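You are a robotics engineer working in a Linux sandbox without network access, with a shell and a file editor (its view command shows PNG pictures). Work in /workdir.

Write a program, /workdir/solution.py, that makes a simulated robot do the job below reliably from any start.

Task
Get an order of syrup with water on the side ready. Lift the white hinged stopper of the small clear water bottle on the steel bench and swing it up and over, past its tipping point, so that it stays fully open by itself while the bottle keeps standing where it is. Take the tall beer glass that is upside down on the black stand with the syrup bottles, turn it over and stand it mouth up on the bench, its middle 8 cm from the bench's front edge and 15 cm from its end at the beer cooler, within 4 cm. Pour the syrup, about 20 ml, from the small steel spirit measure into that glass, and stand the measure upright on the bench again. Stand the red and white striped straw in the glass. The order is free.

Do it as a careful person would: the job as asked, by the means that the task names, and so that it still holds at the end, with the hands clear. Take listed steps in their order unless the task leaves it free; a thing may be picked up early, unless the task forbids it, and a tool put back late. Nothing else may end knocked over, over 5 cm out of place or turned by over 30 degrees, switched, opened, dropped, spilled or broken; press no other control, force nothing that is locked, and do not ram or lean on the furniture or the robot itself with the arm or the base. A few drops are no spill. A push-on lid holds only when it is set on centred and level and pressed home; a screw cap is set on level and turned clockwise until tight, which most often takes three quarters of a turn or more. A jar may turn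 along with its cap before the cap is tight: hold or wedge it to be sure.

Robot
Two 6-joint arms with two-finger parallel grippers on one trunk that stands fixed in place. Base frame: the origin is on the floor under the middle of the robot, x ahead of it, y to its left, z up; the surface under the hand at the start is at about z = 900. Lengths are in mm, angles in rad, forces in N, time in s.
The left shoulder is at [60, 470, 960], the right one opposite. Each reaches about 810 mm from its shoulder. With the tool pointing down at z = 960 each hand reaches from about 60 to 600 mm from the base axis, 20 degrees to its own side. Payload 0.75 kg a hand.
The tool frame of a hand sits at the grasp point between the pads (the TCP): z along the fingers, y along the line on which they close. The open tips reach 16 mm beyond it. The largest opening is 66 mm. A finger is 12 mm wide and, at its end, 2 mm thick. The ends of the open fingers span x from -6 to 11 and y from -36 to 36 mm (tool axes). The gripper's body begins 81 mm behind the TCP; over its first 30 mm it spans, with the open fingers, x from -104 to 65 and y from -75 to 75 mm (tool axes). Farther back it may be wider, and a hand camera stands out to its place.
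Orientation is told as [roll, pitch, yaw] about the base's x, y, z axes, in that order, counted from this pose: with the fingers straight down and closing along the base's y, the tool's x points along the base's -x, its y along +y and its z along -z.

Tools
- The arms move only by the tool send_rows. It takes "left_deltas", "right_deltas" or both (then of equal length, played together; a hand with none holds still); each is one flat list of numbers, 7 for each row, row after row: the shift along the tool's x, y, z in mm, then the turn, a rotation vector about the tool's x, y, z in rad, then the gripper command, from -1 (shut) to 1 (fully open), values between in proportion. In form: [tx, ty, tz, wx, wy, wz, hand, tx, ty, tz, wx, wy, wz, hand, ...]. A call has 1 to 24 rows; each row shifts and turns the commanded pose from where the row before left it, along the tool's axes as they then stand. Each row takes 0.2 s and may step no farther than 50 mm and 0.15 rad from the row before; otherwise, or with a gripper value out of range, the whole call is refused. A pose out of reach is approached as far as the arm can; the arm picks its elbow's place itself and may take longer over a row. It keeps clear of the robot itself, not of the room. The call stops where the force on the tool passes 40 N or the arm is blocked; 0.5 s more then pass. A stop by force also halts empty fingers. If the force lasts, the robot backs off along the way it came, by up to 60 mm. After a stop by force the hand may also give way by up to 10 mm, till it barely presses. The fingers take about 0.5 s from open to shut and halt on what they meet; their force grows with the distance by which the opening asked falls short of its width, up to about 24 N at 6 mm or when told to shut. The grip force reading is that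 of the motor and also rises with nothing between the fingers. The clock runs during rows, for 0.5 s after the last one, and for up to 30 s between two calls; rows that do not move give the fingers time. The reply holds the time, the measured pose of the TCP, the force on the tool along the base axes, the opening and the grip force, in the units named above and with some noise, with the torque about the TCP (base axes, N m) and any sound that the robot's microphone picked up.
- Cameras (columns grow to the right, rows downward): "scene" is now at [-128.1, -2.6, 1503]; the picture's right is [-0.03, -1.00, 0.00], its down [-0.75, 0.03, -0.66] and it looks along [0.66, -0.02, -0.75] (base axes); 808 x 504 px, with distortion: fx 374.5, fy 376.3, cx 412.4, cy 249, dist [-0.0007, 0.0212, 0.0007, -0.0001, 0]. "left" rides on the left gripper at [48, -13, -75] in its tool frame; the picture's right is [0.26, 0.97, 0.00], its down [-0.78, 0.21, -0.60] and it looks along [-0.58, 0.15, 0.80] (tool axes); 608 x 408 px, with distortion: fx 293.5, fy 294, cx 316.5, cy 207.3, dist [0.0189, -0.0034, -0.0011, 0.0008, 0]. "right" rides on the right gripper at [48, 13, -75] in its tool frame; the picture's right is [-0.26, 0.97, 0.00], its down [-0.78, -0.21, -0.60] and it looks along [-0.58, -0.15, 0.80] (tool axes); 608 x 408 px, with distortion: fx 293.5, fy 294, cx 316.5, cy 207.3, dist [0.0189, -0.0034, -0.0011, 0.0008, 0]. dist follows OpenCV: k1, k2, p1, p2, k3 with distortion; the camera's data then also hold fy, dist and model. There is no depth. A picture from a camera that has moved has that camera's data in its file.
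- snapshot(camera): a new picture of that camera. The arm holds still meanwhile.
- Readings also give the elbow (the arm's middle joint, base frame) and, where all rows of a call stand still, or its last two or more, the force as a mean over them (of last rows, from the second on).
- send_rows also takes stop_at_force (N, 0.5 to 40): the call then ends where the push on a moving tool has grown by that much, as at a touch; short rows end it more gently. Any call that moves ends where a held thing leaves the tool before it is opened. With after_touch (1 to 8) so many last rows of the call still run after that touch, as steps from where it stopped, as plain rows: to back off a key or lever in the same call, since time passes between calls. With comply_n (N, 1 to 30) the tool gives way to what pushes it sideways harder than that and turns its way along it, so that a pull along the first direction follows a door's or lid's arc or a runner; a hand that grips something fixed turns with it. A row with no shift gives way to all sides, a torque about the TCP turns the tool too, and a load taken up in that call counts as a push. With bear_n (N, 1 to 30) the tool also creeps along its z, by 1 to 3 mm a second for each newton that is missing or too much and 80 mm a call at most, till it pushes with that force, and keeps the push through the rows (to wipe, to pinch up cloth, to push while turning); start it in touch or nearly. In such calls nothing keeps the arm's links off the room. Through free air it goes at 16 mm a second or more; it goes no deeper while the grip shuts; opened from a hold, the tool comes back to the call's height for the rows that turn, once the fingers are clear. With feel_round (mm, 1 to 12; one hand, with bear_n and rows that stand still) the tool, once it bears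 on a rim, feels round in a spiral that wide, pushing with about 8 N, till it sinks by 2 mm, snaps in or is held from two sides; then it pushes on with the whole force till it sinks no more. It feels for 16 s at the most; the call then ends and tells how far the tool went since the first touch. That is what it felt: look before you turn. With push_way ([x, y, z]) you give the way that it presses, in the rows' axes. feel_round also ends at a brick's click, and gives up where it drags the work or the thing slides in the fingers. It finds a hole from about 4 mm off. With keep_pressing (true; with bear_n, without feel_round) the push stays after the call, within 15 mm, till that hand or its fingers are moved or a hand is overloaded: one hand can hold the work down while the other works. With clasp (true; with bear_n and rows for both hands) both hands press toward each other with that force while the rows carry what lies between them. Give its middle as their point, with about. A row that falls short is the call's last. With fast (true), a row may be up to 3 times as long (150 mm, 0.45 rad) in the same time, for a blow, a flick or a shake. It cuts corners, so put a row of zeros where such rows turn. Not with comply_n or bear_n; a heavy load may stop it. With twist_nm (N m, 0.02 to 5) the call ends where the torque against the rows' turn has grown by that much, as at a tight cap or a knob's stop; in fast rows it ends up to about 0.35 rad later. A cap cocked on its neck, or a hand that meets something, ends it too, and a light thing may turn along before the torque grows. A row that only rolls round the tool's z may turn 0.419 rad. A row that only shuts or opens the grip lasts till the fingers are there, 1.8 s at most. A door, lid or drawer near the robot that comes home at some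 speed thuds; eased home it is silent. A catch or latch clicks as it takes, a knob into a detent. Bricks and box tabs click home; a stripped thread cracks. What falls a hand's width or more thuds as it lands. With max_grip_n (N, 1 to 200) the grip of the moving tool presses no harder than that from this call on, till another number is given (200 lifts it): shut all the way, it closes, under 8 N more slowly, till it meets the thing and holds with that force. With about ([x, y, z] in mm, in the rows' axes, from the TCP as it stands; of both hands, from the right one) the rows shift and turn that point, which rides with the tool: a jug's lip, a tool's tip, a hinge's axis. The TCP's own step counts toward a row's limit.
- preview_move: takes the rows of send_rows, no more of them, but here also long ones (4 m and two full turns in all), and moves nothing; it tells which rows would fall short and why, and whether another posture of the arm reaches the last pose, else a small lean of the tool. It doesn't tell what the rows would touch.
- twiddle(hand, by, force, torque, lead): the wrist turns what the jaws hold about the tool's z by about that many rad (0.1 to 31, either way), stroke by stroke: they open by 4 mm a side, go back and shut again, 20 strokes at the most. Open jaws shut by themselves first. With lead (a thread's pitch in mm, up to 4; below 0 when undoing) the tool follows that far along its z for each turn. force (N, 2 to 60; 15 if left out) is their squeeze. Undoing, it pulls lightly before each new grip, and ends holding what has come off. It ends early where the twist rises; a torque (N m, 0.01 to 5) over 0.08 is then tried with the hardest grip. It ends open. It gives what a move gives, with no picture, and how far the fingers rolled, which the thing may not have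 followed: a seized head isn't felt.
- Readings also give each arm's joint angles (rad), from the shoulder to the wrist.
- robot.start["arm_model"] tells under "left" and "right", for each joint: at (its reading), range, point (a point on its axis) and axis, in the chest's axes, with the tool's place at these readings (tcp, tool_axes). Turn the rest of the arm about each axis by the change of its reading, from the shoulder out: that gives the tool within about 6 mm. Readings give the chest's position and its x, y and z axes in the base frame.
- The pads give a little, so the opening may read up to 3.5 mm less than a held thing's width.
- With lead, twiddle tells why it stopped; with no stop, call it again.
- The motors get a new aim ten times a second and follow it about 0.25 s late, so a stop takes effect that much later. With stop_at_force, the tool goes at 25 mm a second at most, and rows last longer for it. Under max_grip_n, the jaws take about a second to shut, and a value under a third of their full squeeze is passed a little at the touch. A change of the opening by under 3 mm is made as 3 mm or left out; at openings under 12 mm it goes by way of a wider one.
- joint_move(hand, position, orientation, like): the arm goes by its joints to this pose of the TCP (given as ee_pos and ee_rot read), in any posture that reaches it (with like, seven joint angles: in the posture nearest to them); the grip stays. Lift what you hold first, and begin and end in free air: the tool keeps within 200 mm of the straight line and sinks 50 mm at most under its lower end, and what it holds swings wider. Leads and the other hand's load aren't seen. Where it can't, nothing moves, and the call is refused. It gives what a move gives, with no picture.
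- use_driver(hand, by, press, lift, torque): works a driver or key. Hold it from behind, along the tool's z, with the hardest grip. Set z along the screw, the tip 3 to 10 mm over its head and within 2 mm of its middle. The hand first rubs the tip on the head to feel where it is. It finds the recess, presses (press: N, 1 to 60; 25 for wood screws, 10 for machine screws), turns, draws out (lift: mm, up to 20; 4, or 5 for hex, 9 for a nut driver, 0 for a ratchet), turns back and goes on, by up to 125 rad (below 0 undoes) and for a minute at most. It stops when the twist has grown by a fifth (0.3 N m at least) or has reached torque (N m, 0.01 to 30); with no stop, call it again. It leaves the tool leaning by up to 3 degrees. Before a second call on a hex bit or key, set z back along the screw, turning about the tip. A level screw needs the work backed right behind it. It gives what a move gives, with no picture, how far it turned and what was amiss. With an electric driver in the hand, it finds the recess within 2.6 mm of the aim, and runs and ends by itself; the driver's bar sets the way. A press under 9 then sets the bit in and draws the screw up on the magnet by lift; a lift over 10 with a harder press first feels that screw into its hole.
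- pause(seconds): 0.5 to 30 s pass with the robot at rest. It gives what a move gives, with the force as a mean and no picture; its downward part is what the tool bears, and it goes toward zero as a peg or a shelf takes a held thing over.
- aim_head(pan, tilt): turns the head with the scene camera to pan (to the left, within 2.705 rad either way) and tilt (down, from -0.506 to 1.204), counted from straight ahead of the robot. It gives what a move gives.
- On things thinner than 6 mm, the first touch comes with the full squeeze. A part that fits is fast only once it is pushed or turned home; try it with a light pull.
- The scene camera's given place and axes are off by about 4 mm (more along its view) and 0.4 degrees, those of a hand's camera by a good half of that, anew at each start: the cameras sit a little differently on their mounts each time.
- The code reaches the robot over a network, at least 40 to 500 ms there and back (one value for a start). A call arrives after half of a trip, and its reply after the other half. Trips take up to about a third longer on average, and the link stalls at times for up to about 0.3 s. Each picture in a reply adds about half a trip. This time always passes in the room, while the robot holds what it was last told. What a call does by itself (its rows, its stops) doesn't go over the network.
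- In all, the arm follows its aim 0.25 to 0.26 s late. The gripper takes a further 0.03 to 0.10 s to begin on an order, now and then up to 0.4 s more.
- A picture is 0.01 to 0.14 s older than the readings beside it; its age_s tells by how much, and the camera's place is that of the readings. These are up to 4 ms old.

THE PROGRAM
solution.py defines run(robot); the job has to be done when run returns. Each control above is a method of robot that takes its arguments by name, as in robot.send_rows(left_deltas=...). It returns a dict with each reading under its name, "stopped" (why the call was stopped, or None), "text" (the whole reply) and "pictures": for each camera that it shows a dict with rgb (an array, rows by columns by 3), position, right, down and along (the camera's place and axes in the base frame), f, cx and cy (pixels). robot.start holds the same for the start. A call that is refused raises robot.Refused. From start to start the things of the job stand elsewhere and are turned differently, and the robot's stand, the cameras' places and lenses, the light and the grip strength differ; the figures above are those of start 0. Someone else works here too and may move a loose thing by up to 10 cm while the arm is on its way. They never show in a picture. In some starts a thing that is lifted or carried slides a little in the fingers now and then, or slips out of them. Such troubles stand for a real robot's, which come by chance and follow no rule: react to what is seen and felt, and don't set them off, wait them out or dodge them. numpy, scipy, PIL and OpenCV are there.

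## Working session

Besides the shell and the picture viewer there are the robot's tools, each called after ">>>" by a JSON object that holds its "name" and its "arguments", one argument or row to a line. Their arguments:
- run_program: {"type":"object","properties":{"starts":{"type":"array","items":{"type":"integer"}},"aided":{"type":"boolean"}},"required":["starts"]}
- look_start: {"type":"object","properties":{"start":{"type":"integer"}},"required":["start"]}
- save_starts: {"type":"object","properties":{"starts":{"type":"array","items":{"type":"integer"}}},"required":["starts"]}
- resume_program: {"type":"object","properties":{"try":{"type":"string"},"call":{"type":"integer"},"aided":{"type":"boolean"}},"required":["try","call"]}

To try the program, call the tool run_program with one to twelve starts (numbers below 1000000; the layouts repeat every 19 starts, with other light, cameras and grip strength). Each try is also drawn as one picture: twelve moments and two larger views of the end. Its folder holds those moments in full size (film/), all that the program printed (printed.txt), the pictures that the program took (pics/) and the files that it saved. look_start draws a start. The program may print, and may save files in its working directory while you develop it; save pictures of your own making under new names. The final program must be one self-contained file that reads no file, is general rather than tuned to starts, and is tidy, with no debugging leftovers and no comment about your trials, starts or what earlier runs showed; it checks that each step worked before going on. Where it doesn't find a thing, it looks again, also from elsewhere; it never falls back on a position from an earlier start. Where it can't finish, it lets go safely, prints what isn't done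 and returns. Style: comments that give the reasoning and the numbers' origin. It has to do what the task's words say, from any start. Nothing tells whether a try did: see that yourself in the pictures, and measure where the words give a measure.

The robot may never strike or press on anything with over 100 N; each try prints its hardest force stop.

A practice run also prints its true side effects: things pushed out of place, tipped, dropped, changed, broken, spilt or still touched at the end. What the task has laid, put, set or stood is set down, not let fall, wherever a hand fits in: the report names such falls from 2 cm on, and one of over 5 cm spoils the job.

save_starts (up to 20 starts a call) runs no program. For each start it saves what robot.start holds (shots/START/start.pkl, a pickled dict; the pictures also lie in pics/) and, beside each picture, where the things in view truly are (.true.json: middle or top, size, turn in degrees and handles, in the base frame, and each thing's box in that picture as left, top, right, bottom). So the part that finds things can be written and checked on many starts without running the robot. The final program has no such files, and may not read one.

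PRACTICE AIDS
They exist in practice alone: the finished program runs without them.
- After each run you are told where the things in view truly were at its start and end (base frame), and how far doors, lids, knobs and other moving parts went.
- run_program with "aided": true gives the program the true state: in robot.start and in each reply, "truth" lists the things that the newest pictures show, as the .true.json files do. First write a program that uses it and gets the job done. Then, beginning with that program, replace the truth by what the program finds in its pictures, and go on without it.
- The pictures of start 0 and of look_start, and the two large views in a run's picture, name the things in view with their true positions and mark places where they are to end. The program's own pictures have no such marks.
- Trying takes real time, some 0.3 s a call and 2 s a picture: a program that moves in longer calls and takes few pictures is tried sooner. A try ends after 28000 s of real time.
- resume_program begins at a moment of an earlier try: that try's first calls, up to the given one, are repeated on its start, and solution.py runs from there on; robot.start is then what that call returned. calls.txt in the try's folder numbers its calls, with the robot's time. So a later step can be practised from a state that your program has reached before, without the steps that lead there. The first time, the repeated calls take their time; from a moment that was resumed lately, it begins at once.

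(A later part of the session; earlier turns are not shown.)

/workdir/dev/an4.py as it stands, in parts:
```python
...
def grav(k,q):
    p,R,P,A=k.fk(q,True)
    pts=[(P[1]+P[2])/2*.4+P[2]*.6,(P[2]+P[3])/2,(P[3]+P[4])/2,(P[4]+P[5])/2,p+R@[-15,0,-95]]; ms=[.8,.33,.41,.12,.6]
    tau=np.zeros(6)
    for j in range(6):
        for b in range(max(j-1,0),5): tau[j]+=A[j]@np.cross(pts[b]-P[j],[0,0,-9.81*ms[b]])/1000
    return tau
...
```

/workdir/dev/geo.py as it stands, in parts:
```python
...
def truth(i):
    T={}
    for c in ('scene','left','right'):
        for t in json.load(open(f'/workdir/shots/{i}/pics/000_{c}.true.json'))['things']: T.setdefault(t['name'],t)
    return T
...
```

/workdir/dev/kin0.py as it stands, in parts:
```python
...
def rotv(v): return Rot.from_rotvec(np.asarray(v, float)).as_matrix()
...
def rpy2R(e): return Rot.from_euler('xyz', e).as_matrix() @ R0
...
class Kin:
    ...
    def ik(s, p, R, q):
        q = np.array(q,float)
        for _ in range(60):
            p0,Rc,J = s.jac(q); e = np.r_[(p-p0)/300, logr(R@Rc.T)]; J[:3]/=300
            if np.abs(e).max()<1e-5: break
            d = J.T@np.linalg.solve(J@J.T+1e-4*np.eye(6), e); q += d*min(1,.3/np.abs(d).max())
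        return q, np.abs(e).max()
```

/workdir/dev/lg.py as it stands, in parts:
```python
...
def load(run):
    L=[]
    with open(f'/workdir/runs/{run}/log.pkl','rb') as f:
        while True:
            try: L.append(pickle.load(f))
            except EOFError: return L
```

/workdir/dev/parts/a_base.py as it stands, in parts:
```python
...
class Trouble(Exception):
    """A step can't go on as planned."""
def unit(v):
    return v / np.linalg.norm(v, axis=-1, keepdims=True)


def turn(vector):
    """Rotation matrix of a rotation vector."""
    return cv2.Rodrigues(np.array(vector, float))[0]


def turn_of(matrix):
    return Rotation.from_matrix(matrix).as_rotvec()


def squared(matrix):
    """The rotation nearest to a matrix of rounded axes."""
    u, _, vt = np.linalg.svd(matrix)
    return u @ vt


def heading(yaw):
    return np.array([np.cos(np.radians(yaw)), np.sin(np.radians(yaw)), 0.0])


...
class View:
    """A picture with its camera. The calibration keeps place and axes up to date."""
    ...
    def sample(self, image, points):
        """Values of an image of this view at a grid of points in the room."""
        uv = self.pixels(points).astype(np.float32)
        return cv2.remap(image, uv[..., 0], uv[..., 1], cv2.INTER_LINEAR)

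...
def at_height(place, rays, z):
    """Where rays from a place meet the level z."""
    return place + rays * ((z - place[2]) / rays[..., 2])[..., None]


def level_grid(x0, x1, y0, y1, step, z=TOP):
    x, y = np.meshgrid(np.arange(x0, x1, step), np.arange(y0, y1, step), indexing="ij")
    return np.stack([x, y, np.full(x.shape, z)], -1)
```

```bash
cd /workdir/dev; cat > an7.py <<'E'
from kin0 import *; from lg import *; from an4 import grav
np.set_printoptions(precision=0,suppress=True,linewidth=200)
L=load(sys.argv[1]); st=L[0]['r']; k=Kin(st,'right')
p=np.array(st['right_ee_pos']);R=rpy2R(st['right_ee_rot']); qp=k.at; n=0
for e in L[1:]:
    r=e['r']
    if e['name']=='send_rows':
        for row in np.reshape(e['kw']['right_deltas'],(-1,7)):
            p=p+R@row[:3]; R=R@rotv(row[3:6])
    elif e['name']=='joint_move':
        p=np.array(e['kw']['position'],float); R=rpy2R(e['kw']['orientation'])
    else: continue
    q=np.array(r['right_joint angles'])[k.idx]; pm=np.array(r['right_ee_pos']);Rm=rpy2R(r['right_ee_rot'])
    qc,_=k.ik(p,R,q); n+=1
    if n<16 or 66<n<115 or n<50 and n>32: print(n,'m-c',pm-p,'step',1000*(qc-qp),'dq',1000*(q-qc),'g',grav(k,q)[[1,2,4]].round(1).tolist())
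    qp=qc
E
python3 an7.py 008_start11
```

```text
1 m-c [-1. -1.  0.] step [ 277.   25.  218.   -7. -599.   16.] dq [-3.  1. -4.  2.  9. -1.] g [3.0, 3.7, 0.3]
2 m-c [-2. -1. -5.] step [ 229.  168.  -43. -149.   49.  175.] dq [-2.  2. 13.  6. -2. -2.] g [4.0, 3.6, 0.2]
3 m-c [  1.   1. -15.] step [-337.  -51.  -86.  244.  -35. -350.] dq [ 6. 25. 15. -8.  0.  8.] g [3.9, 3.7, 0.3]
4 m-c [ 2.  1. -7.] step [ 220. -159.  248.  -81. -111.  333.] dq [-2. 24. -5.  1.  6. -4.] g [2.9, 3.8, 0.3]
5 m-c [-1.  1. -4.] step [-215.   28. -237.   47.  393. -372.] dq [ 2.  1. 12. -0. -5.  6.] g [2.8, 3.6, 0.2]
6 m-c [-2. -2. -6.] step [ 154.  239. -132. -109. -232.  235.] dq [-3.  5. 12.  2.  9. -7.] g [4.4, 3.7, 0.3]
7 m-c [ 4.  1. -6.] step [-166. -329.  244.  356.   88. -159.] dq [ 11.  24.  -4. -12.  -3.  14.] g [2.5, 3.7, 0.3]
8 m-c [0. 0. 1.] step [ 140.   29.  284. -395. -495.  277.] dq [-3.  3. -7.  6.  9. -3.] g [2.7, 3.8, 0.4]
9 m-c [-1. -2. -5.] step [ 170.   37. -250.   10.  364.  126.] dq [-6.  0. 15.  3. -4. -8.] g [2.8, 3.7, 0.3]
10 m-c [-3.  2. -5.] step [-111.  273. -400.  -26.  237. -145.] dq [ 7. -2. 19.  1. -0.  4.] g [4.4, 3.6, 0.2]
11 m-c [ 3.  1. -6.] step [ 231. -389.  390. -101. -222.  228.] dq [-4. 24. -7.  2. 10. -4.] g [2.2, 3.7, 0.3]
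12 m-c [-3.  0. -5.] step [-56.  61. -36.   4. 180. -69.] dq [ 6.  2. 12.  1.  4.  6.] g [2.3, 3.6, 0.2]
13 m-c [-1.  0. -6.] step [-198.  301. -401.  245.  124. -164.] dq [ 2.  1. 18. -1. -7.  3.] g [4.1, 3.5, 0.2]
14 m-c [ 1.  2. -6.] step [ -24. -266.  677.  -40. -610.  118.] dq [ 2. 22. -6.  5.  7. -4.] g [2.8, 3.8, 0.3]
15 m-c [-4. -2. -7.] step [  47.  115. -151. -166.  -67.   52.] dq [-2.  1. 13.  6. 13. -4.] g [3.5, 3.8, 0.4]
33 m-c [-5. -1. -5.] step [-0.  0. -0.  0.  0. -0.] dq [ 4. -6. 18. -4.  4.  4.] g [3.0, 3.7, 0.3]
34 m-c [-4. -1. -5.] step [18.  5. -4. -6. -0. 19.] dq [-2. -6. 19.  2.  5. -3.] g [3.0, 3.7, 0.3]
35 m-c [-4. -2. -5.] step [18.  5. -4. -6. -0. 19.] dq [-1. -6. 19.  1.  5. -1.] g [3.0, 3.7, 0.3]
36 m-c [-4. -1. -4.] step [18.  5. -5. -6. -0. 18.] dq [ 1. -4. 16.  0.  5. -1.] g [3.1, 3.7, 0.3]
37 m-c [-4. -1. -5.] step [17.  5. -5. -6. -0. 18.] dq [ 1. -3. 15.  1.  5.  0.] g [3.1, 3.7, 0.3]
38 m-c [-2.  1. -5.] step [-17.  -5.   5.   6.   0. -18.] dq [ 8.  3. 10. -6.  3.  8.] g [3.1, 3.7, 0.3]
39 m-c [-1.  2. -5.] step [-18.  -5.   5.   6.   0. -18.] dq [10.  8.  6. -6.  3.  9.] g [3.1, 3.7, 0.3]
40 m-c [ 1.  1. -5.] step [-18.  -5.   4.   6.   0. -19.] dq [ 7. 13.  1. -4.  3.  6.] g [3.1, 3.7, 0.3]
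41 m-c [ 2.  3. -6.] step [-18.  -5.   4.   6.   0. -19.] dq [ 9. 17. -1. -5.  2.  9.] g [3.1, 3.7, 0.3]
42 m-c [ 2.  2. -7.] step [-18.  -4.   4.   6.   0. -19.] dq [ 5. 18.  2. -3.  2.  4.] g [3.1, 3.7, 0.3]
43 m-c [ 2.  1. -8.] step [-18.  -4.   4.   7.   1. -19.] dq [ 4. 21.  3. -5.  1.  2.] g [3.1, 3.7, 0.3]
44 m-c [ 3.  1. -8.] step [-19.  -4.   3.   7.   1. -19.] dq [ 3. 22. -0. -4.  1.  4.] g [3.1, 3.7, 0.3]
45 m-c [ 4.  0. -8.] step [-19.  -3.   3.   7.   1. -19.] dq [ 1. 26. -2. -2.  2.  1.] g [3.1, 3.7, 0.3]
46 m-c [ 2.  0. -8.] step [19.  3. -3. -7. -1. 19.] dq [ 0. 20.  1. -0.  3. -2.] g [3.1, 3.7, 0.3]
47 m-c [ 1. -1. -7.] step [19.  4. -3. -7. -1. 19.] dq [-3. 17.  4.  1.  3. -5.] g [3.1, 3.7, 0.3]
48 m-c [-0. -0. -7.] step [18.  4. -4. -7. -1. 19.] dq [-1. 13.  7.  1.  4. -1.] g [3.1, 3.7, 0.3]
49 m-c [-1. -1. -7.] step [18.  4. -4. -6. -0. 19.] dq [-3.  8. 11.  2.  4. -5.] g [3.1, 3.7, 0.3]
67 m-c [ 1.  1. -0.] step [ -333.   159.   676. -1092. -2421.   689.] dq [ 4. -2. -3. -2. 11.  1.] g [3.2, 2.9, 0.5]
68 m-c [ 2.  0. -3.] step [ 157.  -17.  186.  141.   -3. -148.] dq [ 4. 15. -6.  6.  1. -4.] g [2.8, 2.5, 0.6]
69 m-c [ 1. -0. -6.] step [  -9.  -88.  101.  297.  199. -121.] dq [ -8.  19.  -0. -12.  -5.   7.] g [2.3, 2.6, 0.6]
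70 m-c [-2.  2. -5.] step [-240.  183. -425. -554. -366.  331.] dq [ 8. -4. 14.  3. 14.  3.] g [3.7, 2.9, 0.5]
71 m-c [ 2. -0.  1.] step [ 370.   46.  196.  688.  171. -505.] dq [ -6.   2.  -9. -13.   4.  10.] g [3.7, 2.6, 0.6]
72 m-c [-1.  1. -2.] step [-468.   51.   30. -730. -297.  253.] dq [ 2. -4.  7.  1. 12.  4.] g [3.4, 2.0, 0.6]
73 m-c [ 3. -1. -8.] step [  64. -145.   46.  106.    1.   13.] dq [-2. 26. -3. -4.  0. -2.] g [2.9, 2.3, 0.6]
74 m-c [-2. -0. -5.] step [ 294.   21. -254.  132.  619.  477.] dq [-1.  2. 12. -1.  1. -3.] g [3.8, 3.2, 0.5]
75 m-c [ 2. -0. -7.] step [-336.  -58.  214. -253. -490. -384.] dq [ 1. 21. -5. -5.  7.  6.] g [2.9, 2.5, 0.5]
76 m-c [ -0.  -1. -11.] step [ 375.  -35. -222.  329.  505.   24.] dq [ -5.  15.   9. -15.   1.   8.] g [3.5, 3.4, 0.5]
77 m-c [ 1.  0. -1.] step [-409.  153.  142. -186. -619.   86.] dq [ 1.  1. -4. -4.  8. -1.] g [3.5, 2.5, 0.5]
78 m-c [ -0.  -0. -15.] step [ 182. -143. -108.   79.  411.  107.] dq [ -5.  25.  15. -10.  -4.   2.] g [3.4, 3.2, 0.5]
79 m-c [  1.   1. -11.] step [-156.  -13.  -84. -437. -315.  101.] dq [ 5. 17. 15.  0.  8.  0.] g [3.2, 3.1, 0.4]
80 m-c [ -2.   0. -13.] step [147.   8. -72. 164. 330. 195.] dq [ 1.  9. 19. -7.  6. -0.] g [3.6, 3.4, 0.4]
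81 m-c [ 4. -0. -7.] step [ -53. -181.  167.  -90.  -89.  203.] dq [ 3. 20.  1.  2.  8. -6.] g [2.5, 3.4, 0.3]
82 m-c [ 0. -2.  0.] step [  80.  219.   84.  313.  -59. -630.] dq [ -9.  -3.  -5. -14.   5.   8.] g [3.2, 2.9, 0.5]
83 m-c [-4.  0. -4.] step [  1.  16. -17.   1.   1.   1.] dq [-1. -7. 14. -8.  3.  5.] g [3.2, 2.9, 0.5]
84 m-c [-4. -0. -4.] step [  1.  15. -17.   0.   1.   1.] dq [-2. -5. 15. -8.  1.  4.] g [3.3, 2.9, 0.5]
85 m-c [-4. -0. -4.] step [  1.  15. -17.   0.   2.   1.] dq [-4. -4. 15. -8. -0.  3.] g [3.4, 2.9, 0.5]
86 m-c [-4.  0. -4.] step [  1.  15. -17.  -0.   2.   2.] dq [-1. -7. 16. -6.  1.  3.] g [3.5, 2.9, 0.5]
87 m-c [ 1.  0. -4.] step [ -1. -15.  17.   0.  -2.  -2.] dq [ 0. 10. -3. -6.  3.  5.] g [3.5, 2.9, 0.5]
88 m-c [ 3. -0. -8.] step [ -1. -15.  17.  -0.  -2.  -1.] dq [-0. 23. -4. -6.  4.  6.] g [3.5, 2.9, 0.5]
89 m-c [ 3. -1. -8.] step [ -1. -15.  17.  -0.  -1.  -1.] dq [-3. 23. -4. -8.  4.  5.] g [3.4, 2.9, 0.5]
90 m-c [ 4. -1. -8.] step [ -1. -16.  17.  -1.  -1.  -1.] dq [-2. 25. -8. -7.  4.  6.] g [3.3, 2.9, 0.5]
91 m-c [ 4. -0. -7.] step [ -1. -16.  17.  -1.  -1.  -0.] dq [ -1.  25. -10.  -7.   5.   6.] g [3.2, 2.9, 0.5]
92 m-c [ 4. -0. -7.] step [ -1. -16.  16.  -1.  -1.   0.] dq [ 0. 22. -6. -6.  6.  6.] g [3.1, 2.9, 0.5]
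93 m-c [ 5.  0. -8.] step [ -1. -16.  16.  -1.  -1.   0.] dq [  1.  27. -10.  -5.   7.   6.] g [3.0, 2.9, 0.5]
94 m-c [ 4.  0. -7.] step [ -1. -17.  16.  -1.  -1.   1.] dq [ 2. 22. -7. -3.  8.  4.] g [2.9, 2.9, 0.5]
95 m-c [-1.  0. -6.] step [  1.  17. -16.   1.   1.  -1.] dq [ 1.  6.  9. -5.  7.  5.] g [2.9, 2.9, 0.5]
96 m-c [-3. -0. -5.] step [  1.  16. -16.   1.   1.  -0.] dq [-1. -3. 13. -6.  4.  5.] g [2.9, 2.9, 0.5]
97 m-c [-2. -0. -5.] step [  1.  16. -16.   1.   1.  -0.] dq [-4.  2. 11. -7.  3.  5.] g [3.1, 2.9, 0.5]
98 m-c [-4. -0. -6.] step [  1.  16. -17.   1.   1.   0.] dq [-2. -2. 14. -5.  2.  3.] g [3.2, 2.9, 0.5]
99 m-c [-3. -0. -5.] step [0. 0. 0. 0. 0. 0.] dq [-2. -2. 14. -5.  2.  3.] g [3.2, 2.9, 0.5]
100 m-c [-3. -0. -5.] step [22. -1.  1. 18. 14. -8.] dq [-4.  0. 12. -8. -2.  7.] g [3.2, 2.9, 0.5]
101 m-c [-3.  0. -5.] step [22. -0.  0. 19. 14. -8.] dq [-1.  1. 12. -7.  0.  5.] g [3.2, 2.9, 0.5]
102 m-c [-2.  0. -5.] step [22. -0.  0. 19. 14. -9.] dq [ 0.  1. 10. -7.  6.  9.] g [3.2, 2.9, 0.5]
103 m-c [-2. -1. -4.] step [22.  0. -0. 19. 13. -9.] dq [-2.  1.  8. -9.  3.  9.] g [3.2, 2.9, 0.5]
104 m-c [-2.  1. -5.] step [-22.  -0.   0. -19. -13.   9.] dq [ 5.  1.  8. -2. 12.  2.] g [3.2, 2.9, 0.5]
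105 m-c [-2.  0. -4.] step [-22.   0.  -0. -19. -14.   9.] dq [ 3.  1.  6. -4.  7.  3.] g [3.2, 2.9, 0.5]
106 m-c [-1.  1. -4.] step [-22.   0.  -0. -19. -14.   8.] dq [ 4.  0.  6. -1. 11.  2.] g [3.2, 2.9, 0.5]
107 m-c [-1.  0. -4.] step [-22.   1.  -1. -18. -14.   8.] dq [ 2. -0.  7. -3.  7.  3.] g [3.2, 2.9, 0.5]
108 m-c [-1.  1. -4.] step [-21.   1.  -1. -18. -14.   8.] dq [ 4.  1.  7. -1.  9.  2.] g [3.2, 2.9, 0.5]
109 m-c [-1.  2. -4.] step [-21.   1.  -1. -18. -14.   7.] dq [ 6. -1.  9.  0.  9. -1.] g [3.2, 2.9, 0.5]
110 m-c [-1.  0. -5.] step [-21.   2.  -2. -18. -14.   7.] dq [ 1.  1.  9. -1.  6. -3.] g [3.2, 2.9, 0.5]
111 m-c [-2.  2. -5.] step [-21.   2.  -2. -17. -14.   7.] dq [ 7.  1. 11.  0.  9. -3.] g [3.2, 2.8, 0.5]
112 m-c [-2. -0. -4.] step [21. -2.  2. 17. 14. -7.] dq [-4.  3.  7. -8. -1.  4.] g [3.2, 2.9, 0.5]
113 m-c [-1. -0. -4.] step [21. -2.  2. 18. 14. -7.] dq [-4.  4.  5. -8. -1.  6.] g [3.2, 2.9, 0.5]
114 m-c [-1. -1. -5.] step [21. -1.  1. 18. 14. -7.] dq [ -5.   6.   3. -11.   2.  11.] g [3.2, 2.9, 0.5]
```

```bash
cd /workdir/dev/parts; cat > b_arm.py <<'E'

# --- The arm -------------------------------------------------------------------------------

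REAL_JOINTS = [0, 1, 3, 4, 5, 6]  # the third of the seven readings is a dummy
# From commanded against read joint angles: friction makes a joint trail by PLAY on either
# side of where gravity leaves it (SAG). PLAY is set a little low, so that it can't overshoot.
PLAY = np.array([3.0, 11.0, 8.5, 3.0, 4.0, 4.0]) / 1000
SAG = np.array([0.0, 10.0, 4.0, 0.0, 4.0, 0.0]) / 1000
# The hand's shape in tool axes, from the task's figures and from pictures of one hand taken by
# the other. A finger is a V frame, given as sections (z, x from, x to, inner y, outer y).
FINGER = [(16, -4, 10, 0, 3), (0, -10, 15, 1, 8), (-20, -19, 23, 2, 14),
          (-40, -27, 30, 3, 21), (-60, -30, 31, 3, 24)]
HAND_BLOCKS = [((-31, 31), (-75, 75), (-97, -66)),       # rail
               ((31, 65), (-28, 28), (-92, -64)),        # camera
               ((-110, -62), (-23, 23), (-138, -92)),    # bracket opposite the camera
               ((-62, 26), (-22, 22), (-138, -100))]     # motor


def block_points(block):
    """Points no more than 22 mm apart on the faces of a box."""
    sides = [np.linspace(a, b, int(np.ceil((b - a) / 22)) + 1) for a, b in block]
    points = np.stack(np.meshgrid(*sides), -1).reshape(-1, 3)
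    return points[np.isin(points, np.ravel(block)).any(1)]


def finger_points(gap, side):
    return np.array([[x, side * (gap / 2 + y), z] for z, *s in FINGER for x in s[:2] for y in s[2:]], float)


HAND_POINTS = np.vstack([block_points(block) for block in HAND_BLOCKS])


class Arm:
    """One arm. Its joints and poses are the true ones: readings plus calibrated offsets."""

    def __init__(self, robot, side):
        self.robot, self.side = robot, side
        model, chest = robot.start["arm_model"][side], np.array(robot.start["chest position"])
        self.model_at, self.limits, points, axes = (
            np.array(model[key], float)[REAL_JOINTS] for key in ("at", "range", "point", "axis"))
        self.model_points, self.model_axes = points + chest, unit(axes)
        self.model_tcp, self.model_tool = model["tcp"] + chest, squared(np.array(model["tool_axes"]).T)
        view = View(side, robot.start["pictures"][side])
        self.mount_place = self.model_tool.T @ (view.place - self.model_tcp)
        self.mount_axes = self.model_tool.T @ view.axes
        self.offset, self.sag, self.way = np.zeros(6), SAG.copy(), np.zeros(6)
        self.command, self.grip = self.model_at.copy(), 1.0
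        self.load = np.zeros((0, 4))  # balls (centre in tool axes, radius) that fill what is held
        self.read(robot.start)

    def read(self, reply):
        self.reading = np.array(reply[self.side + "_joint angles"], float)[REAL_JOINTS]
        self.gap = reply[self.side + "_finger_gap"]

    @property
    def joints(self):
        return self.reading + self.offset

    def chain(self, joints):
        """The TCP, the tool's axes, and each joint's point and axis."""
        rotation, shift, points, axes = np.eye(3), np.zeros(3), np.empty((6, 3)), np.empty((6, 3))
        for i, angle in enumerate(joints - self.model_at):
            points[i], axes[i] = rotation @ self.model_points[i] + shift, rotation @ self.model_axes[i]
            rotation = rotation @ turn(self.model_axes[i] * angle)
            shift = points[i] - rotation @ self.model_points[i]
        return rotation @ self.model_tcp + shift, rotation @ self.model_tool, points, axes

    def pose(self, joints=None):
        return self.chain(self.joints if joints is None else joints)[:2]

    def solve(self, place, tool, near):
        """The joints for a pose, in the posture of near; None if it is out of reach."""
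        joints = np.array(near, float)
        for _ in range(30):
            tcp, now, points, axes = self.chain(joints)
            error = np.r_[(place - tcp) / 300, turn_of(tool @ now.T)]  # 300 mm count as 1 rad
            if np.abs(error).max() < 1e-4:
                return joints
            jacobian = np.r_[np.cross(axes, tcp - points).T / 300, axes.T]
            step = jacobian.T @ np.linalg.solve(jacobian @ jacobian.T + 1e-5 * np.eye(6), error)
            joints += step * min(1.0, 0.6 / np.abs(step).max())
        return None

    def within_limits(self, joints, margin=0.04):
        motor = joints - self.offset
        return bool(np.all((motor > self.limits[:, 0] + margin) & (motor < self.limits[:, 1] - margin)))

    def postures(self, place, tool):
        """The joints for a pose with the elbow up, for either bend of the wrist."""
        wrist = place - 200 * tool[:, 2] - self.model_points[1]  # the wrist is 200 behind the TCP
        if np.linalg.norm(wrist) > 595:  # upper arm 306 and forearm 300, not quite straight
            return []
        waist = np.arctan2(wrist[1], wrist[0]) * self.model_axes[0, 2]
        joints = self.solve(place, tool, [waist, 0.0, 1.6, 0.5, 0.8, 0.0])
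        if joints is None or joints[2] < 0.1:
            return []
        both = [(j + np.pi) % (2 * np.pi) - np.pi
                for j in (joints, joints * [1, 1, 1, 1, -1, 1] + [0, 0, 0, np.pi, 0, np.pi])]
        both = [self.solve(place, tool, j) for j in both]
        return [j for j in both if j is not None and self.within_limits(j)]

    def track(self, poses, near):
        """The joints along poses; None where one is out of reach or the wrist would flip."""
        path = []
        for place, tool in poses:
            joints = self.solve(place, tool, near)
            if joints is None or not self.within_limits(joints) or abs(joints[4]) < 0.12 \
                    or joints[4] * near[4] < 0 or joints[2] < 0.35:
                return None
            path.append(joints)
            near = joints
        return path

    def balls(self, joints, gap, load=None, fingers=True):
        """Points with radii that outline the arm, its hand and its load."""
        tcp, tool, points, _ = self.chain(joints)
        hand = np.vstack([HAND_POINTS] + [finger_points(gap, side) for side in (-1, 1) if fingers])
        local = np.vstack([np.c_[hand, np.zeros(len(hand))], [[0, 0, -150, 36], [0, 0, -190, 40]],
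                           self.load if load is None else load])
        shoulder, elbow, wrist = points[1], points[2], points[4]
        share = np.linspace(0, 1, 9)[:, None]
        links = np.vstack([np.c_[wrist + (elbow - wrist) * share, [40] * 4 + [30] * 5],
                           np.c_[elbow + (shoulder - elbow) * share[:6], [38] * 6]])
        return np.vstack([np.c_[tcp + local[:, :3] @ tool.T, local[:, 3]], links])

    def _rows(self, commands):
        """Rows that lead the command through these motor angles, cut to the length allowed."""
        rows, (place, tool) = [], self.pose(self.command)
        for command in commands:
            goal, goal_tool = self.pose(command)
            spin = turn_of(tool.T @ goal_tool)
            count = int(max(np.linalg.norm(goal - place) / 48, np.linalg.norm(spin) / 0.145)) + 1
            shift = (goal - place) / count
            for _ in range(count):
                rows.append([*(tool.T @ shift), *(spin / count), self.grip])
                tool = tool @ turn(spin / count)
            place, tool, self.command = goal, goal_tool, command
        return np.array(rows)

    def _send(self, rows, **options):
        for first in range(0, len(rows), 24):
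            reply = self.robot.send_rows(
                **{self.side + "_deltas": rows[first:first + 24].ravel().tolist()}, **options)
            self.read(reply)
            if reply["stopped"]:
                self.command, self.way = self.reading - self.sag, np.zeros(6)
                raise Trouble(f"the {self.side} arm was stopped: {reply['stopped']}")

    def follow(self, path, free=True):
        """Plays joint vectors, one a row, with friction and sag fed forward.

        In free air, what a moving joint still lacks at the end is put down to its sag.
        """
        commands, before, start = [], self.joints, self.reading
        for joints in path:
            self.way = np.clip(self.way + (joints - before) / 0.002, -1, 1)
            commands.append(joints - self.offset - self.sag + PLAY * self.way)
            before = joints
        self._send(self._rows(commands))
        if free:
            lack = np.clip(self.joints - path[-1], -0.03, 0.03)
            self.sag += lack * ((np.abs(self.reading - start) > 0.004) | (np.abs(lack) > 0.0025))

    def line(self, place, tool=None, speed=100.0, spin=0.5, free=True):
        """Goes straight to a pose, easing in and out; speeds are peaks, per second."""
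        start = self.pose()
        path = self.track(eased(start, (place, start[1] if tool is None else tool), speed, spin), self.joints)
        if path is None:
            raise Trouble(f"the {self.side} arm has no straight way to {np.round(place)}")
        self.follow(path, free)

    def go(self, place, tool=None, speed=100.0, spin=0.5, within=1.5):
        """A straight move, then small ones until the hand is within so many mm."""
        tool = self.pose()[1] if tool is None else tool
        for _ in range(5):
            self.line(place, tool, speed, spin)
            tcp, now = self.pose()
            if np.linalg.norm(tcp - place) < within and np.linalg.norm(turn_of(now.T @ tool)) < 0.01 * within:
                return
            speed, spin = min(speed, 30.0), min(spin, 0.2)

    def swing(self, goal):
        """Goes straight in joint space."""
        start = self.joints
        count = int(np.max(np.abs(goal - start) / [0.07, 0.07, 0.09, 0.12, 0.1, 0.14]) * 1.5) + 2
        path = [start + (goal - start) * share for share in ease(count)]
        if min(abs(joints[4]) for joints in [start] + path) > 0.25:
            return self.follow(path)
        # With the wrist nearly straight, tool poses don't tell the posture: go by the joints,
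        # in short legs so that the way stays the one that was checked.
        legs = int(np.max(np.abs(goal - start) / [0.6, 0.6, 0.6, 1.3, 0.9, 1.8])) + 1
        for leg in range(1, legs + 1):
            joints = start + (goal - start) * leg / legs
            if abs(joints[4]) < 0.12:
                joints[4] = np.copysign(0.12, goal[4])
            command = joints - self.offset - self.sag
            place, tool = self.pose(command)
            with warnings.catch_warnings():
                warnings.simplefilter("ignore")  # a level hand has no unique angles; any will do
                angles = Rotation.from_matrix(tool @ FINGERS_DOWN).as_euler("xyz")
            reply = self.robot.joint_move(hand=self.side, position=place.tolist(), orientation=angles.tolist(),
                                          like=np.insert(command, 2, 0.0).tolist())
            self.read(reply)
            self.command, self.way = command, np.zeros(6)
            if reply["stopped"] or np.abs(self.joints - joints).max() > 0.5:
                self.command = self.reading - self.sag
                raise Trouble(f"the {self.side} arm didn't reach its posture: {reply['stopped']}")

    def set_gap(self, gap, force=200.0, wait=1):
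        """Opens or shuts the fingers; returns the opening that they came to."""
        self.grip = float(np.clip(2 * gap / FULL_GAP - 1, -1, 1))
        self._send(np.array([[0.0] * 6 + [self.grip]] * wait), max_grip_n=force)
        return self.gap

    def rest(self, seconds=0.5):
        self.read(self.robot.pause(seconds=seconds))


def ease(count):
    share = np.arange(1, count + 1) / count
    return share * share * (3 - 2 * share)


def between(start, goal, shares):
    spin = turn_of(goal[1] @ start[1].T)
    return [(start[0] + (goal[0] - start[0]) * share, turn(spin * share) @ start[1]) for share in shares]


def eased(start, goal, speed, spin):
    """Poses 0.2 s apart from start to goal. The easing peaks at 1.5 times the mean speed."""
    seconds = 1.5 * max(np.linalg.norm(goal[0] - start[0]) / speed,
                        np.linalg.norm(turn_of(goal[1] @ start[1].T)) / spin)
    return between(start, goal, ease(max(2, int(np.ceil(seconds / 0.2)))))

E
cat > c_calib.py <<'E'

# --- Calibration ---------------------------------------------------------------------------

CELL = 1.5  # mm a pixel in the views of the bench from above


def scratches(view, grid, reach):
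    """The fine texture of the bench as seen from above, and where it can be seen."""
    seen = (view.sample(view.free, grid) > 0) & (np.linalg.norm(grid - view.place, axis=-1) < reach)
    seen = cv2.erode(seen.astype(np.uint8), np.ones((7, 7), np.uint8))
    grey = view.sample(view.grey, grid)
    # Scratches are 2 mm wide and 2 % brighter than the steel; stronger edges mustn't outweigh them.
    fine = cv2.GaussianBlur(grey, (0, 0), 1.0) - cv2.GaussianBlur(grey, (0, 0), 3.5)
    return np.tanh(fine / 0.02) * seen, seen


class Calibration:
    """Finds the joints' offsets and the cameras' mounts by matching the bench's scratches.

    The readings are off by degrees, but by constant joint offsets. A scratch that the scene
    camera and a hand's camera both see must lie at one place on the bench, and a few pictures
    from unlike postures then fix all offsets and mounts to about a millimetre.
    """

    # Expected size of each unknown: scene camera (shift, turn), then for each arm its joints'
    # offsets and its camera (shift, turn). From the task's figures.
    SPREAD = np.r_[4, 4, 10, [0.007] * 3, np.tile(np.r_[[0.012] * 3, [0.06] * 3, 2, 2, 5, [0.004] * 3], 2)]

    def __init__(self, arms, scene, corner):
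        self.arms, self.scene, self.corner = arms, scene, corner
        self.values, self.matches = np.zeros(len(self.SPREAD)), []

    def share(self, name, values):
        return values[6:18] if name == "left" else values[18:30]

    def camera(self, view, values):
        if view.name == "scene":
            return view.told_place + view.told_axes @ values[:3], view.told_axes @ turn(values[3:6])
        arm, own = self.arms[view.name], self.share(view.name, values)
        tcp, tool = arm.pose(view.joints + own[:6])
        return tcp + tool @ (arm.mount_place + arm.mount_axes @ own[6:9]), tool @ arm.mount_axes @ turn(own[9:])

    def correct(self, view):
        view.place, view.axes = self.camera(view, self.values)
        return view

    def _compare(self, view, grid, reference, search, half=16):
        """For patches of 5 cm, their likeness to the scene picture at each shift."""
        # Beyond three camera heights the bench is seen at too flat an angle.
        texture, seen = scratches(view, grid, 3.2 * (view.place[2] - TOP))
        points, likeness, edge = [], [], half + search
        for i in range(edge, grid.shape[0] - edge, half):
            for j in range(edge, grid.shape[1] - edge, half):
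                if reference[i, j] != 0 and seen[i - half:i + half + 1, j - half:j + half + 1].mean() > 0.75:
                    points.append(grid[i, j])
                    likeness.append(cv2.matchTemplate(
                        reference[i - edge:i + edge + 1, j - edge:j + edge + 1],
                        texture[i - half:i + half + 1, j - half:j + half + 1], cv2.TM_CCOEFF_NORMED))
        return np.array(points), np.array(likeness)

    def _coarse_turn(self, view, grid, reference, search=40):
        """The turn of the camera, up to 8 degrees about each axis, that most patches agree on."""
        points, likeness = self._compare(view, grid, reference, search)
        if len(points) < 12:
            return None
        likeness = np.maximum(maximum_filter(likeness, (1, 5, 5)), 0) ** 2
        pick = np.linspace(0, len(points) - 1, min(len(points), 120)).astype(int)
        steps = np.radians(np.arange(-8.4, 8.5, 0.7))
        turns = np.stack(np.meshgrid(steps, steps, steps), -1).reshape(-1, 3)
        rays = np.einsum("tij,pj->tpi", Rotation.from_rotvec(turns).as_matrix(), points[pick] - view.place)
        cells = np.rint((at_height(view.place, rays, TOP) - points[pick])[..., :2] / CELL).astype(int) + search
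        inside = ((cells >= 0) & (cells <= 2 * search)).all(-1)
        cells = np.clip(cells, 0, 2 * search)
        return turns[np.argmax((likeness[pick, cells[..., 0], cells[..., 1]] * inside).sum(1))]

    def _peaks(self, view, grid, reference, search):
        """Rays of the view, the scene picture's points that they match, and each match's weights."""
        rays, targets, weights = [], [], []
        for point, likeness in zip(*self._compare(view, grid, reference, search)):
            i, j = np.unravel_index(likeness.argmax(), likeness.shape)
            if likeness[i, j] < 0.4 or min(i, j) == 0 or max(i, j) == 2 * search:
                continue
            m = likeness[i - 1:i + 2, j - 1:j + 2]
            cross = (m[0, 2] + m[2, 0] - m[0, 0] - m[2, 2]) / 4
            bend = np.array([[2 * m[1, 1] - m[0, 1] - m[2, 1], cross], [cross, 2 * m[1, 1] - m[1, 0] - m[1, 2]]])
            sharpness, directions = np.linalg.eigh(bend)  # a lone scratch tells nothing along itself
            if sharpness[0] > 0.005:
                fine = np.clip(np.linalg.solve(bend, [m[2, 1] - m[0, 1], m[1, 2] - m[1, 0]]) / 2, -1, 1)
                rays.append(view.axes.T @ (point - view.place))
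                targets.append(point + np.r_[(np.array([i, j]) - search + fine) * CELL, 0])
                weights.append((directions * np.sqrt(sharpness / 0.15)).T * m[1, 1])
        return np.array(rays), np.array(targets), np.array(weights)

    @staticmethod
    def _misses(place, axes, rays, targets, weights):
        return np.einsum("pij,pj->pi", weights, (at_height(place, rays @ axes.T, TOP) - targets)[:, :2])

    def add(self, view):
        """Takes a hand's picture into the calibration, if it shows enough of the bench."""
        x, y = self.corner[:2]
        grid = level_grid(x - 80, x + 560, y - 1150, y + 80, CELL)
        reference = scratches(self.scene, grid, 1300)[0] * ((grid[..., 0] > x - 5) & (grid[..., 1] < y + 5))
        trial = copy.copy(self.correct(view))
        if self.count(view.name) < 3:
            coarse = self._coarse_turn(trial, grid, reference)
            if coarse is None:
                return False
            trial.axes = turn(coarse) @ trial.axes
        for search in (8, 4, 3):
            rays, targets, weights = self._peaks(trial, grid, reference, search)
            if len(rays) < 12:
                return False
            fit = least_squares(  # matches are good to 0.4 mm; the camera's place is known to 15
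                lambda v: np.r_[self._misses(trial.place + v[3:], turn(v[:3]) @ trial.axes, rays, targets,
                                             weights).ravel() / 0.4, (trial.place + v[3:] - view.place) / 15],
                np.zeros(6), loss="cauchy", x_scale=[0.01] * 3 + [3.0] * 3)
            trial.place, trial.axes = trial.place + fit.x[3:], turn(fit.x[:3]) @ trial.axes
        good = np.linalg.norm(self._misses(trial.place, trial.axes, rays, targets, weights), axis=1) < 0.8
        if good.sum() < max(12, 0.5 * len(good)):
            return False
        scene_rays = (targets[good] - self.scene.place) @ self.scene.axes
        self.matches.append((view, rays[good], scene_rays, weights[good]))
        self._adjust()
        return True

    def count(self, name):
        return sum(view.name == name for view, *_ in self.matches)

    def _adjust(self):
        def residuals(values):
            place, axes = self.camera(self.scene, values)
            parts = [values / self.SPREAD]
            for view, rays, scene_rays, weights in self.matches:
                targets = at_height(place, scene_rays @ axes.T, TOP)
                misses = self._misses(*self.camera(view, values), rays, targets, weights).ravel()
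                # A picture's matches share their errors, so it counts as 20 of them at most.
                # The soft limit at 1 mm keeps a falsely matched picture from winning.
                parts.append(misses / (1 + misses ** 2) ** 0.25 / 0.4 / np.sqrt(max(1, len(rays) / 20)))
            return np.concatenate(parts)

        self.values = least_squares(residuals, self.values, x_scale=self.SPREAD, max_nfev=15, ftol=1e-4).x
        self.correct(self.scene)
        for name, arm in self.arms.items():
            arm.offset = self.share(name, self.values)[:6].copy()

E
cat > e_room.py <<'E'

# --- Keeping clear -------------------------------------------------------------------------

# Space that the arms stay out of, as (x range, y range, z range) from the bench's front corner
# at the cooler, measured in pictures.
FURNITURE = {
    "bench": ((0, 720), (-1500, 0), (-900, 0)),
    "stand": ((228, 720), (82, 580), (-900, 0)),
    "hoses": ((-60, 230), (130, 580), (-900, -36)),
    "cooler": ((252, 720), (206, 580), (0, 900)),
    "drip tray": ((82, 255), (220, 490), (20, 78)),
    "tumbler on the tray": ((90, 182), (265, 357), (70, 175)),
    "taps": ((110, 255), (255, 480), (300, 600)),
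    "syrup bottles": ((360, 720), (100, 185), (0, 322)),
    "card reader": ((280, 480), (-150, -55), (0, 62)),
    "tumblers": ((285, 385), (-465, -175), (0, 100)),
    "back row": ((400, 720), (-1500, -60), (0, 260)),
    "utensils": ((255, 400), (-1500, -480), (0, 35)),
}
SYRUP_BOTTLE = (356, 141, 39, 322)  # the nearest one: x, y, radius, height
TRUNK = ((-400, 170), (-700, 700), (0, 840))  # the robot's platform, in the base frame


class Room:
    """Boxes and upright cylinders that the arms keep clear of."""

    def __init__(self, corner):
        self.boxes = {name: np.array(box, float) + corner[:, None] for name, box in FURNITURE.items()}
        self.boxes["trunk"] = np.array(TRUNK, float)
        self.posts = {"syrup bottle": (corner[:2] + SYRUP_BOTTLE[:2], *SYRUP_BOTTLE[2:])}

    def gaps(self, balls, skip=()):
        """Each obstacle's distance from the nearest of the balls."""
        centres, radii, gaps = balls[:, :3], balls[:, 3], {}
        for name, box in self.boxes.items():
            if name not in skip:
                gaps[name] = outside(np.maximum(box[:, 0] - centres, centres - box[:, 1]), radii)
        for name, (place, radius, height) in self.posts.items():
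            if name not in skip:
                across = np.linalg.norm(centres[:, :2] - place[:2], axis=1) - radius
                gaps[name] = outside(np.c_[across, centres[:, 2] - TOP - height], radii)
        return gaps

    def clearance(self, arm, path, gap=FULL_GAP, skip=(), **options):
        return min(self.gaps(np.vstack([arm.balls(joints, gap, **options) for joints in path]), skip).values())

    def _is_free(self, arm, start, goal, need):
        count = int(np.max(np.abs(goal - start) / [0.04, 0.04, 0.05, 0.1, 0.08, 0.15])) + 2
        path = start + (goal - start) * np.linspace(0, 1, count)[:, None]
        return all(self.clearance(arm, path[first::4], arm.gap) >= need for first in range(min(4, count)))

    def travel(self, arm, goal):
        """Takes the arm to these joints, by way of one or two other postures if it has to."""
        start, dice = arm.joints, np.random.default_rng(0)
        # 30 mm covers the arm's trailing at speed, where the ends of the way leave that much.
        need = min(30.0, 0.85 * self.clearance(arm, [start, goal], arm.gap) - 1)
        ways = [[goal]]
        for spread in np.linspace(0.1, 1.0, 500):
            detour = np.array([0, -0.5, -0.3, 0, 0, 0]) * spread  # back and up is where the room is free
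            shares = [[0.5], [0.0], [1.0], [0.0, 1.0], [0.2, 0.8]][dice.integers(5)]
            ways.append([start + (goal - start) * share + detour
                         + spread * dice.normal(0, [0.3, 0.3, 0.4, 0.5, 0.5, 0.4]) for share in shares] + [goal])
        for way in ways:
            if all(arm.within_limits(joints, 0.02) and abs(joints[0]) < 2 for joints in way) and all(
                    self._is_free(arm, a, b, need) for a, b in zip([start] + way, way)):
                for joints in way:
                    arm.swing(joints)
                return
        raise Trouble(f"the {arm.side} arm has no clear way")


def outside(excess, radii):
    """The least signed distance of balls from a shape, given their excess along its axes."""
    return float(np.min(np.linalg.norm(np.maximum(excess, 0), axis=1) + np.minimum(excess.max(1), 0) - radii))

E
cd ..; cat > off.py <<'E'
# offline harness
import glob,pickle,sys,time
src=''.join(open(f).read() for f in sorted(glob.glob('/workdir/dev/parts/*.py')))
exec(compile(src,'solution','exec'))
from geo import start,truth,loadpic,crop
from PIL import Image
np.set_printoptions(precision=2,suppress=True,linewidth=200)
class Fake:
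    Refused=RuntimeError
    def __init__(s,i): s.start=start(i)
def corner_of(i):
    bx,by,_=truth(i%19)['steel work bench']['top']; return np.array([bx-360,by+750,900.])
E
cat > an8.py <<'E'
from off import *
for i in (0,2,3,11):
    r=Fake(i); L=Arm(r,'left'); Rr=Arm(r,'right'); C=corner_of(i); room=Room(C); g=np.array(truth(i)['tall beer glass']['centre']); room.posts['bottle']=(C+[190,-310,0],35,262)
    def sh(tag,A,p,R,gap=66):
        for q in A.postures(np.array(p,float),R):
            G=room.gaps(A.balls(q,gap)); print(i,tag,q,[(k,round(v)) for k,v in sorted(G.items(),key=lambda kv:kv[1])[:3]])
    sh('pick',L,[g[0],g[1],980],aim(22,0,180))
    sh('pre',L,np.array([g[0],g[1],1000])-90*heading(22),aim(22,10,180))
    for yaw in (-45,-20,0): sh(f'place{yaw}',L,C+[80,-150,80],aim(yaw,0))
    sh('L1',L,C+[-10,-120,230],aim(-20,80))
    sh('L2',L,C+[0,-100,200],aim(-50,75,60))
    sh('L3',L,C+[40,-80,170],aim(-40,15,180))
E
python3 an8.py
```

```text
0 pick [ 0.46  0.33  2.2  -2.2   1.18 -0.49] [('cooler', 6), ('hoses', 6), ('syrup bottle', 11)]
0 pick [ 0.46  0.33  2.2   0.94 -1.18  2.66] [('cooler', 6), ('hoses', 6), ('syrup bottle', 11)]
0 pre [ 0.69  0.05  2.36 -1.83  1.11 -0.72] [('hoses', 49), ('drip tray', 50), ('bench', 50)]
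0 pre [ 0.69  0.05  2.36  1.31 -1.11  2.42] [('hoses', 49), ('drip tray', 50), ('bench', 50)]
0 place-45 [ 1.04  0.22  2.39  0.3  -1.06 -0.15] [('bench', 15), ('trunk', 103), ('bottle', 140)]
0 place-45 [ 1.04  0.22  2.39 -2.84  1.06  2.99] [('bench', 15), ('trunk', 103), ('bottle', 140)]
0 place-20 [ 1.28  0.32  2.2  -2.11  1.22  2.63] [('bench', 15), ('trunk', 100), ('bottle', 126)]
0 place-20 [ 1.28  0.32  2.2   1.03 -1.22 -0.52] [('bench', 15), ('trunk', 100), ('bottle', 126)]
0 place0 [ 1.36  0.46  1.94 -1.73  1.43  2.41] [('bench', 15), ('trunk', 100), ('bottle', 121)]
0 place0 [ 1.36  0.46  1.94  1.42 -1.43 -0.73] [('bench', 15), ('trunk', 100), ('bottle', 121)]
0 L1 [ 1.14  0.07  1.25 -0.12  1.69  0.76] [('bottle', 167), ('trunk', 193), ('hoses', 204)]
0 L2 [ 1.05 -0.08  1.55 -0.05  1.41 -0.87] [('bench', 177), ('bottle', 189), ('trunk', 196)]
0 L3 [ 1.11 -0.39  2.44 -2.01  0.44 -0.98] [('bench', 95), ('trunk', 150), ('hoses', 162)]
0 L3 [ 1.11 -0.39  2.44  1.14 -0.44  2.16] [('bench', 95), ('trunk', 150), ('hoses', 162)]
2 pick [ 0.15  0.27  2.31 -2.53  1.1  -0.31] [('cooler', 6), ('hoses', 6), ('syrup bottle', 11)]
2 pick [ 0.15  0.27  2.31  0.61 -1.1   2.83] [('cooler', 6), ('hoses', 6), ('syrup bottle', 11)]
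2 pre [ 0.35 -0.09  2.53 -2.17  0.92 -0.57] [('hoses', 49), ('drip tray', 50), ('bench', 50)]
2 pre [ 0.35 -0.09  2.53  0.97 -0.92  2.57] [('hoses', 49), ('drip tray', 50), ('bench', 50)]
2 place-45 [ 0.79  0.06  2.68 -0.   -1.16 -0.  ] [('bench', 15), ('trunk', 103), ('bottle', 140)]
2 place-20 [ 1.16  0.13  2.55 -2.28  1.26  2.8 ] [('bench', 15), ('trunk', 100), ('bottle', 126)]
2 place-20 [ 1.16  0.13  2.55  0.86 -1.26 -0.34] [('bench', 15), ('trunk', 100), ('bottle', 126)]
2 place0 [ 1.29  0.26  2.33 -1.81  1.42  2.6 ] [('bench', 15), ('trunk', 100), ('bottle', 121)]
2 place0 [ 1.29  0.25  2.33  1.33 -1.42 -0.54] [('bench', 15), ('trunk', 100), ('bottle', 121)]
2 L1 [ 0.99 -0.22  1.59 -0.1   1.63  0.62] [('bottle', 167), ('trunk', 197), ('bench', 213)]
2 L2 [ 0.85 -0.35  1.81  0.    1.41 -1.07] [('bench', 177), ('bottle', 189), ('trunk', 196)]
2 L3 [ 0.75 -0.73  2.65 -2.59  0.1  -0.54] [('bench', 95), ('trunk', 150), ('hoses', 162)]
2 L3 [ 0.75 -0.73  2.65  0.56 -0.1   2.6 ] [('bench', 95), ('trunk', 150), ('hoses', 162)]
3 pick [ 0.13  0.37  2.12 -2.53  1.01 -0.36] [('cooler', 6), ('hoses', 6), ('syrup bottle', 11)]
3 pick [ 0.13  0.37  2.12  0.61 -1.01  2.78] [('cooler', 6), ('hoses', 6), ('syrup bottle', 11)]
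3 pre [ 0.28  0.04  2.37 -2.22  0.87 -0.58] [('hoses', 49), ('drip tray', 50), ('bench', 50)]
3 pre [ 0.28  0.04  2.36  0.93 -0.87  2.57] [('hoses', 49), ('drip tray', 50), ('bench', 50)]
3 place-45 [ 0.63  0.14  2.54 -0.17 -1.11  0.07] [('bench', 15), ('trunk', 121), ('bottle', 140)]
3 place-20 [ 0.98  0.18  2.46  0.69 -1.18 -0.31] [('bench', 15), ('trunk', 104), ('bottle', 126)]
3 place-20 [ 0.98  0.18  2.47 -2.45  1.18  2.83] [('bench', 15), ('trunk', 104), ('bottle', 126)]
3 place0 [ 1.13  0.29  2.27 -1.94  1.33  2.6 ] [('bench', 15), ('trunk', 102), ('bottle', 121)]
3 place0 [ 1.14  0.29  2.26  1.2  -1.33 -0.54] [('bench', 15), ('trunk', 102), ('bottle', 121)]
3 L1 [ 0.85 -0.12  1.49 -0.08  1.63  0.49] [('bottle', 167), ('trunk', 196), ('bench', 213)]
3 L2 [ 0.72 -0.23  1.71  0.04  1.4  -1.2 ] [('bench', 177), ('bottle', 189), ('trunk', 197)]
3 L3 [ 0.54 -0.55  2.55  2.41  0.22  0.68] [('bench', 95), ('hoses', 162), ('trunk', 164)]
3 L3 [ 0.54 -0.55  2.55 -0.73 -0.22 -2.46] [('bench', 95), ('hoses', 162), ('trunk', 164)]
11 pick [ 0.23  0.5   1.88 -2.36  0.97 -0.51] [('cooler', 6), ('hoses', 6), ('syrup bottle', 11)]
11 pick [ 0.23  0.5   1.88  0.78 -0.97  2.63] [('cooler', 6), ('hoses', 6), ('syrup bottle', 11)]
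11 pre [ 0.38  0.21  2.13 -2.06  0.89 -0.71] [('hoses', 49), ('drip tray', 50), ('bench', 50)]
11 pre [ 0.38  0.21  2.13  1.08 -0.89  2.43] [('hoses', 49), ('drip tray', 50), ('bench', 50)]
11 place-45 [ 0.67  0.28  2.28 -0.14 -1.    0.07] [('bench', 15), ('bottle', 140), ('hoses', 141)]
11 place-20 [ 0.94  0.32  2.2   0.68 -1.07 -0.37] [('bench', 15), ('trunk', 122), ('bottle', 126)]
11 place-20 [ 0.94  0.32  2.2  -2.46  1.07  2.77] [('bench', 15), ('trunk', 122), ('bottle', 126)]
11 place0 [ 1.07  0.43  2.   -1.96  1.25  2.49] [('bench', 15), ('trunk', 117), ('bottle', 121)]
11 place0 [ 1.07  0.43  2.    1.18 -1.25 -0.65] [('bench', 15), ('trunk', 117), ('bottle', 121)]
11 L1 [ 0.84  0.12  1.19 -0.08  1.67  0.48] [('bottle', 167), ('trunk', 191), ('bench', 213)]
11 L2 [ 0.73  0.    1.46  0.04  1.42 -1.19] [('bench', 177), ('bottle', 189), ('trunk', 194)]
11 L3 [ 0.62 -0.29  2.36  2.81  0.25  0.3 ] [('bench', 95), ('hoses', 162), ('trunk', 184)]
11 L3 [ 0.62 -0.29  2.36 -0.33 -0.25 -2.84] [('bench', 95), ('hoses', 162), ('trunk', 184)]
```

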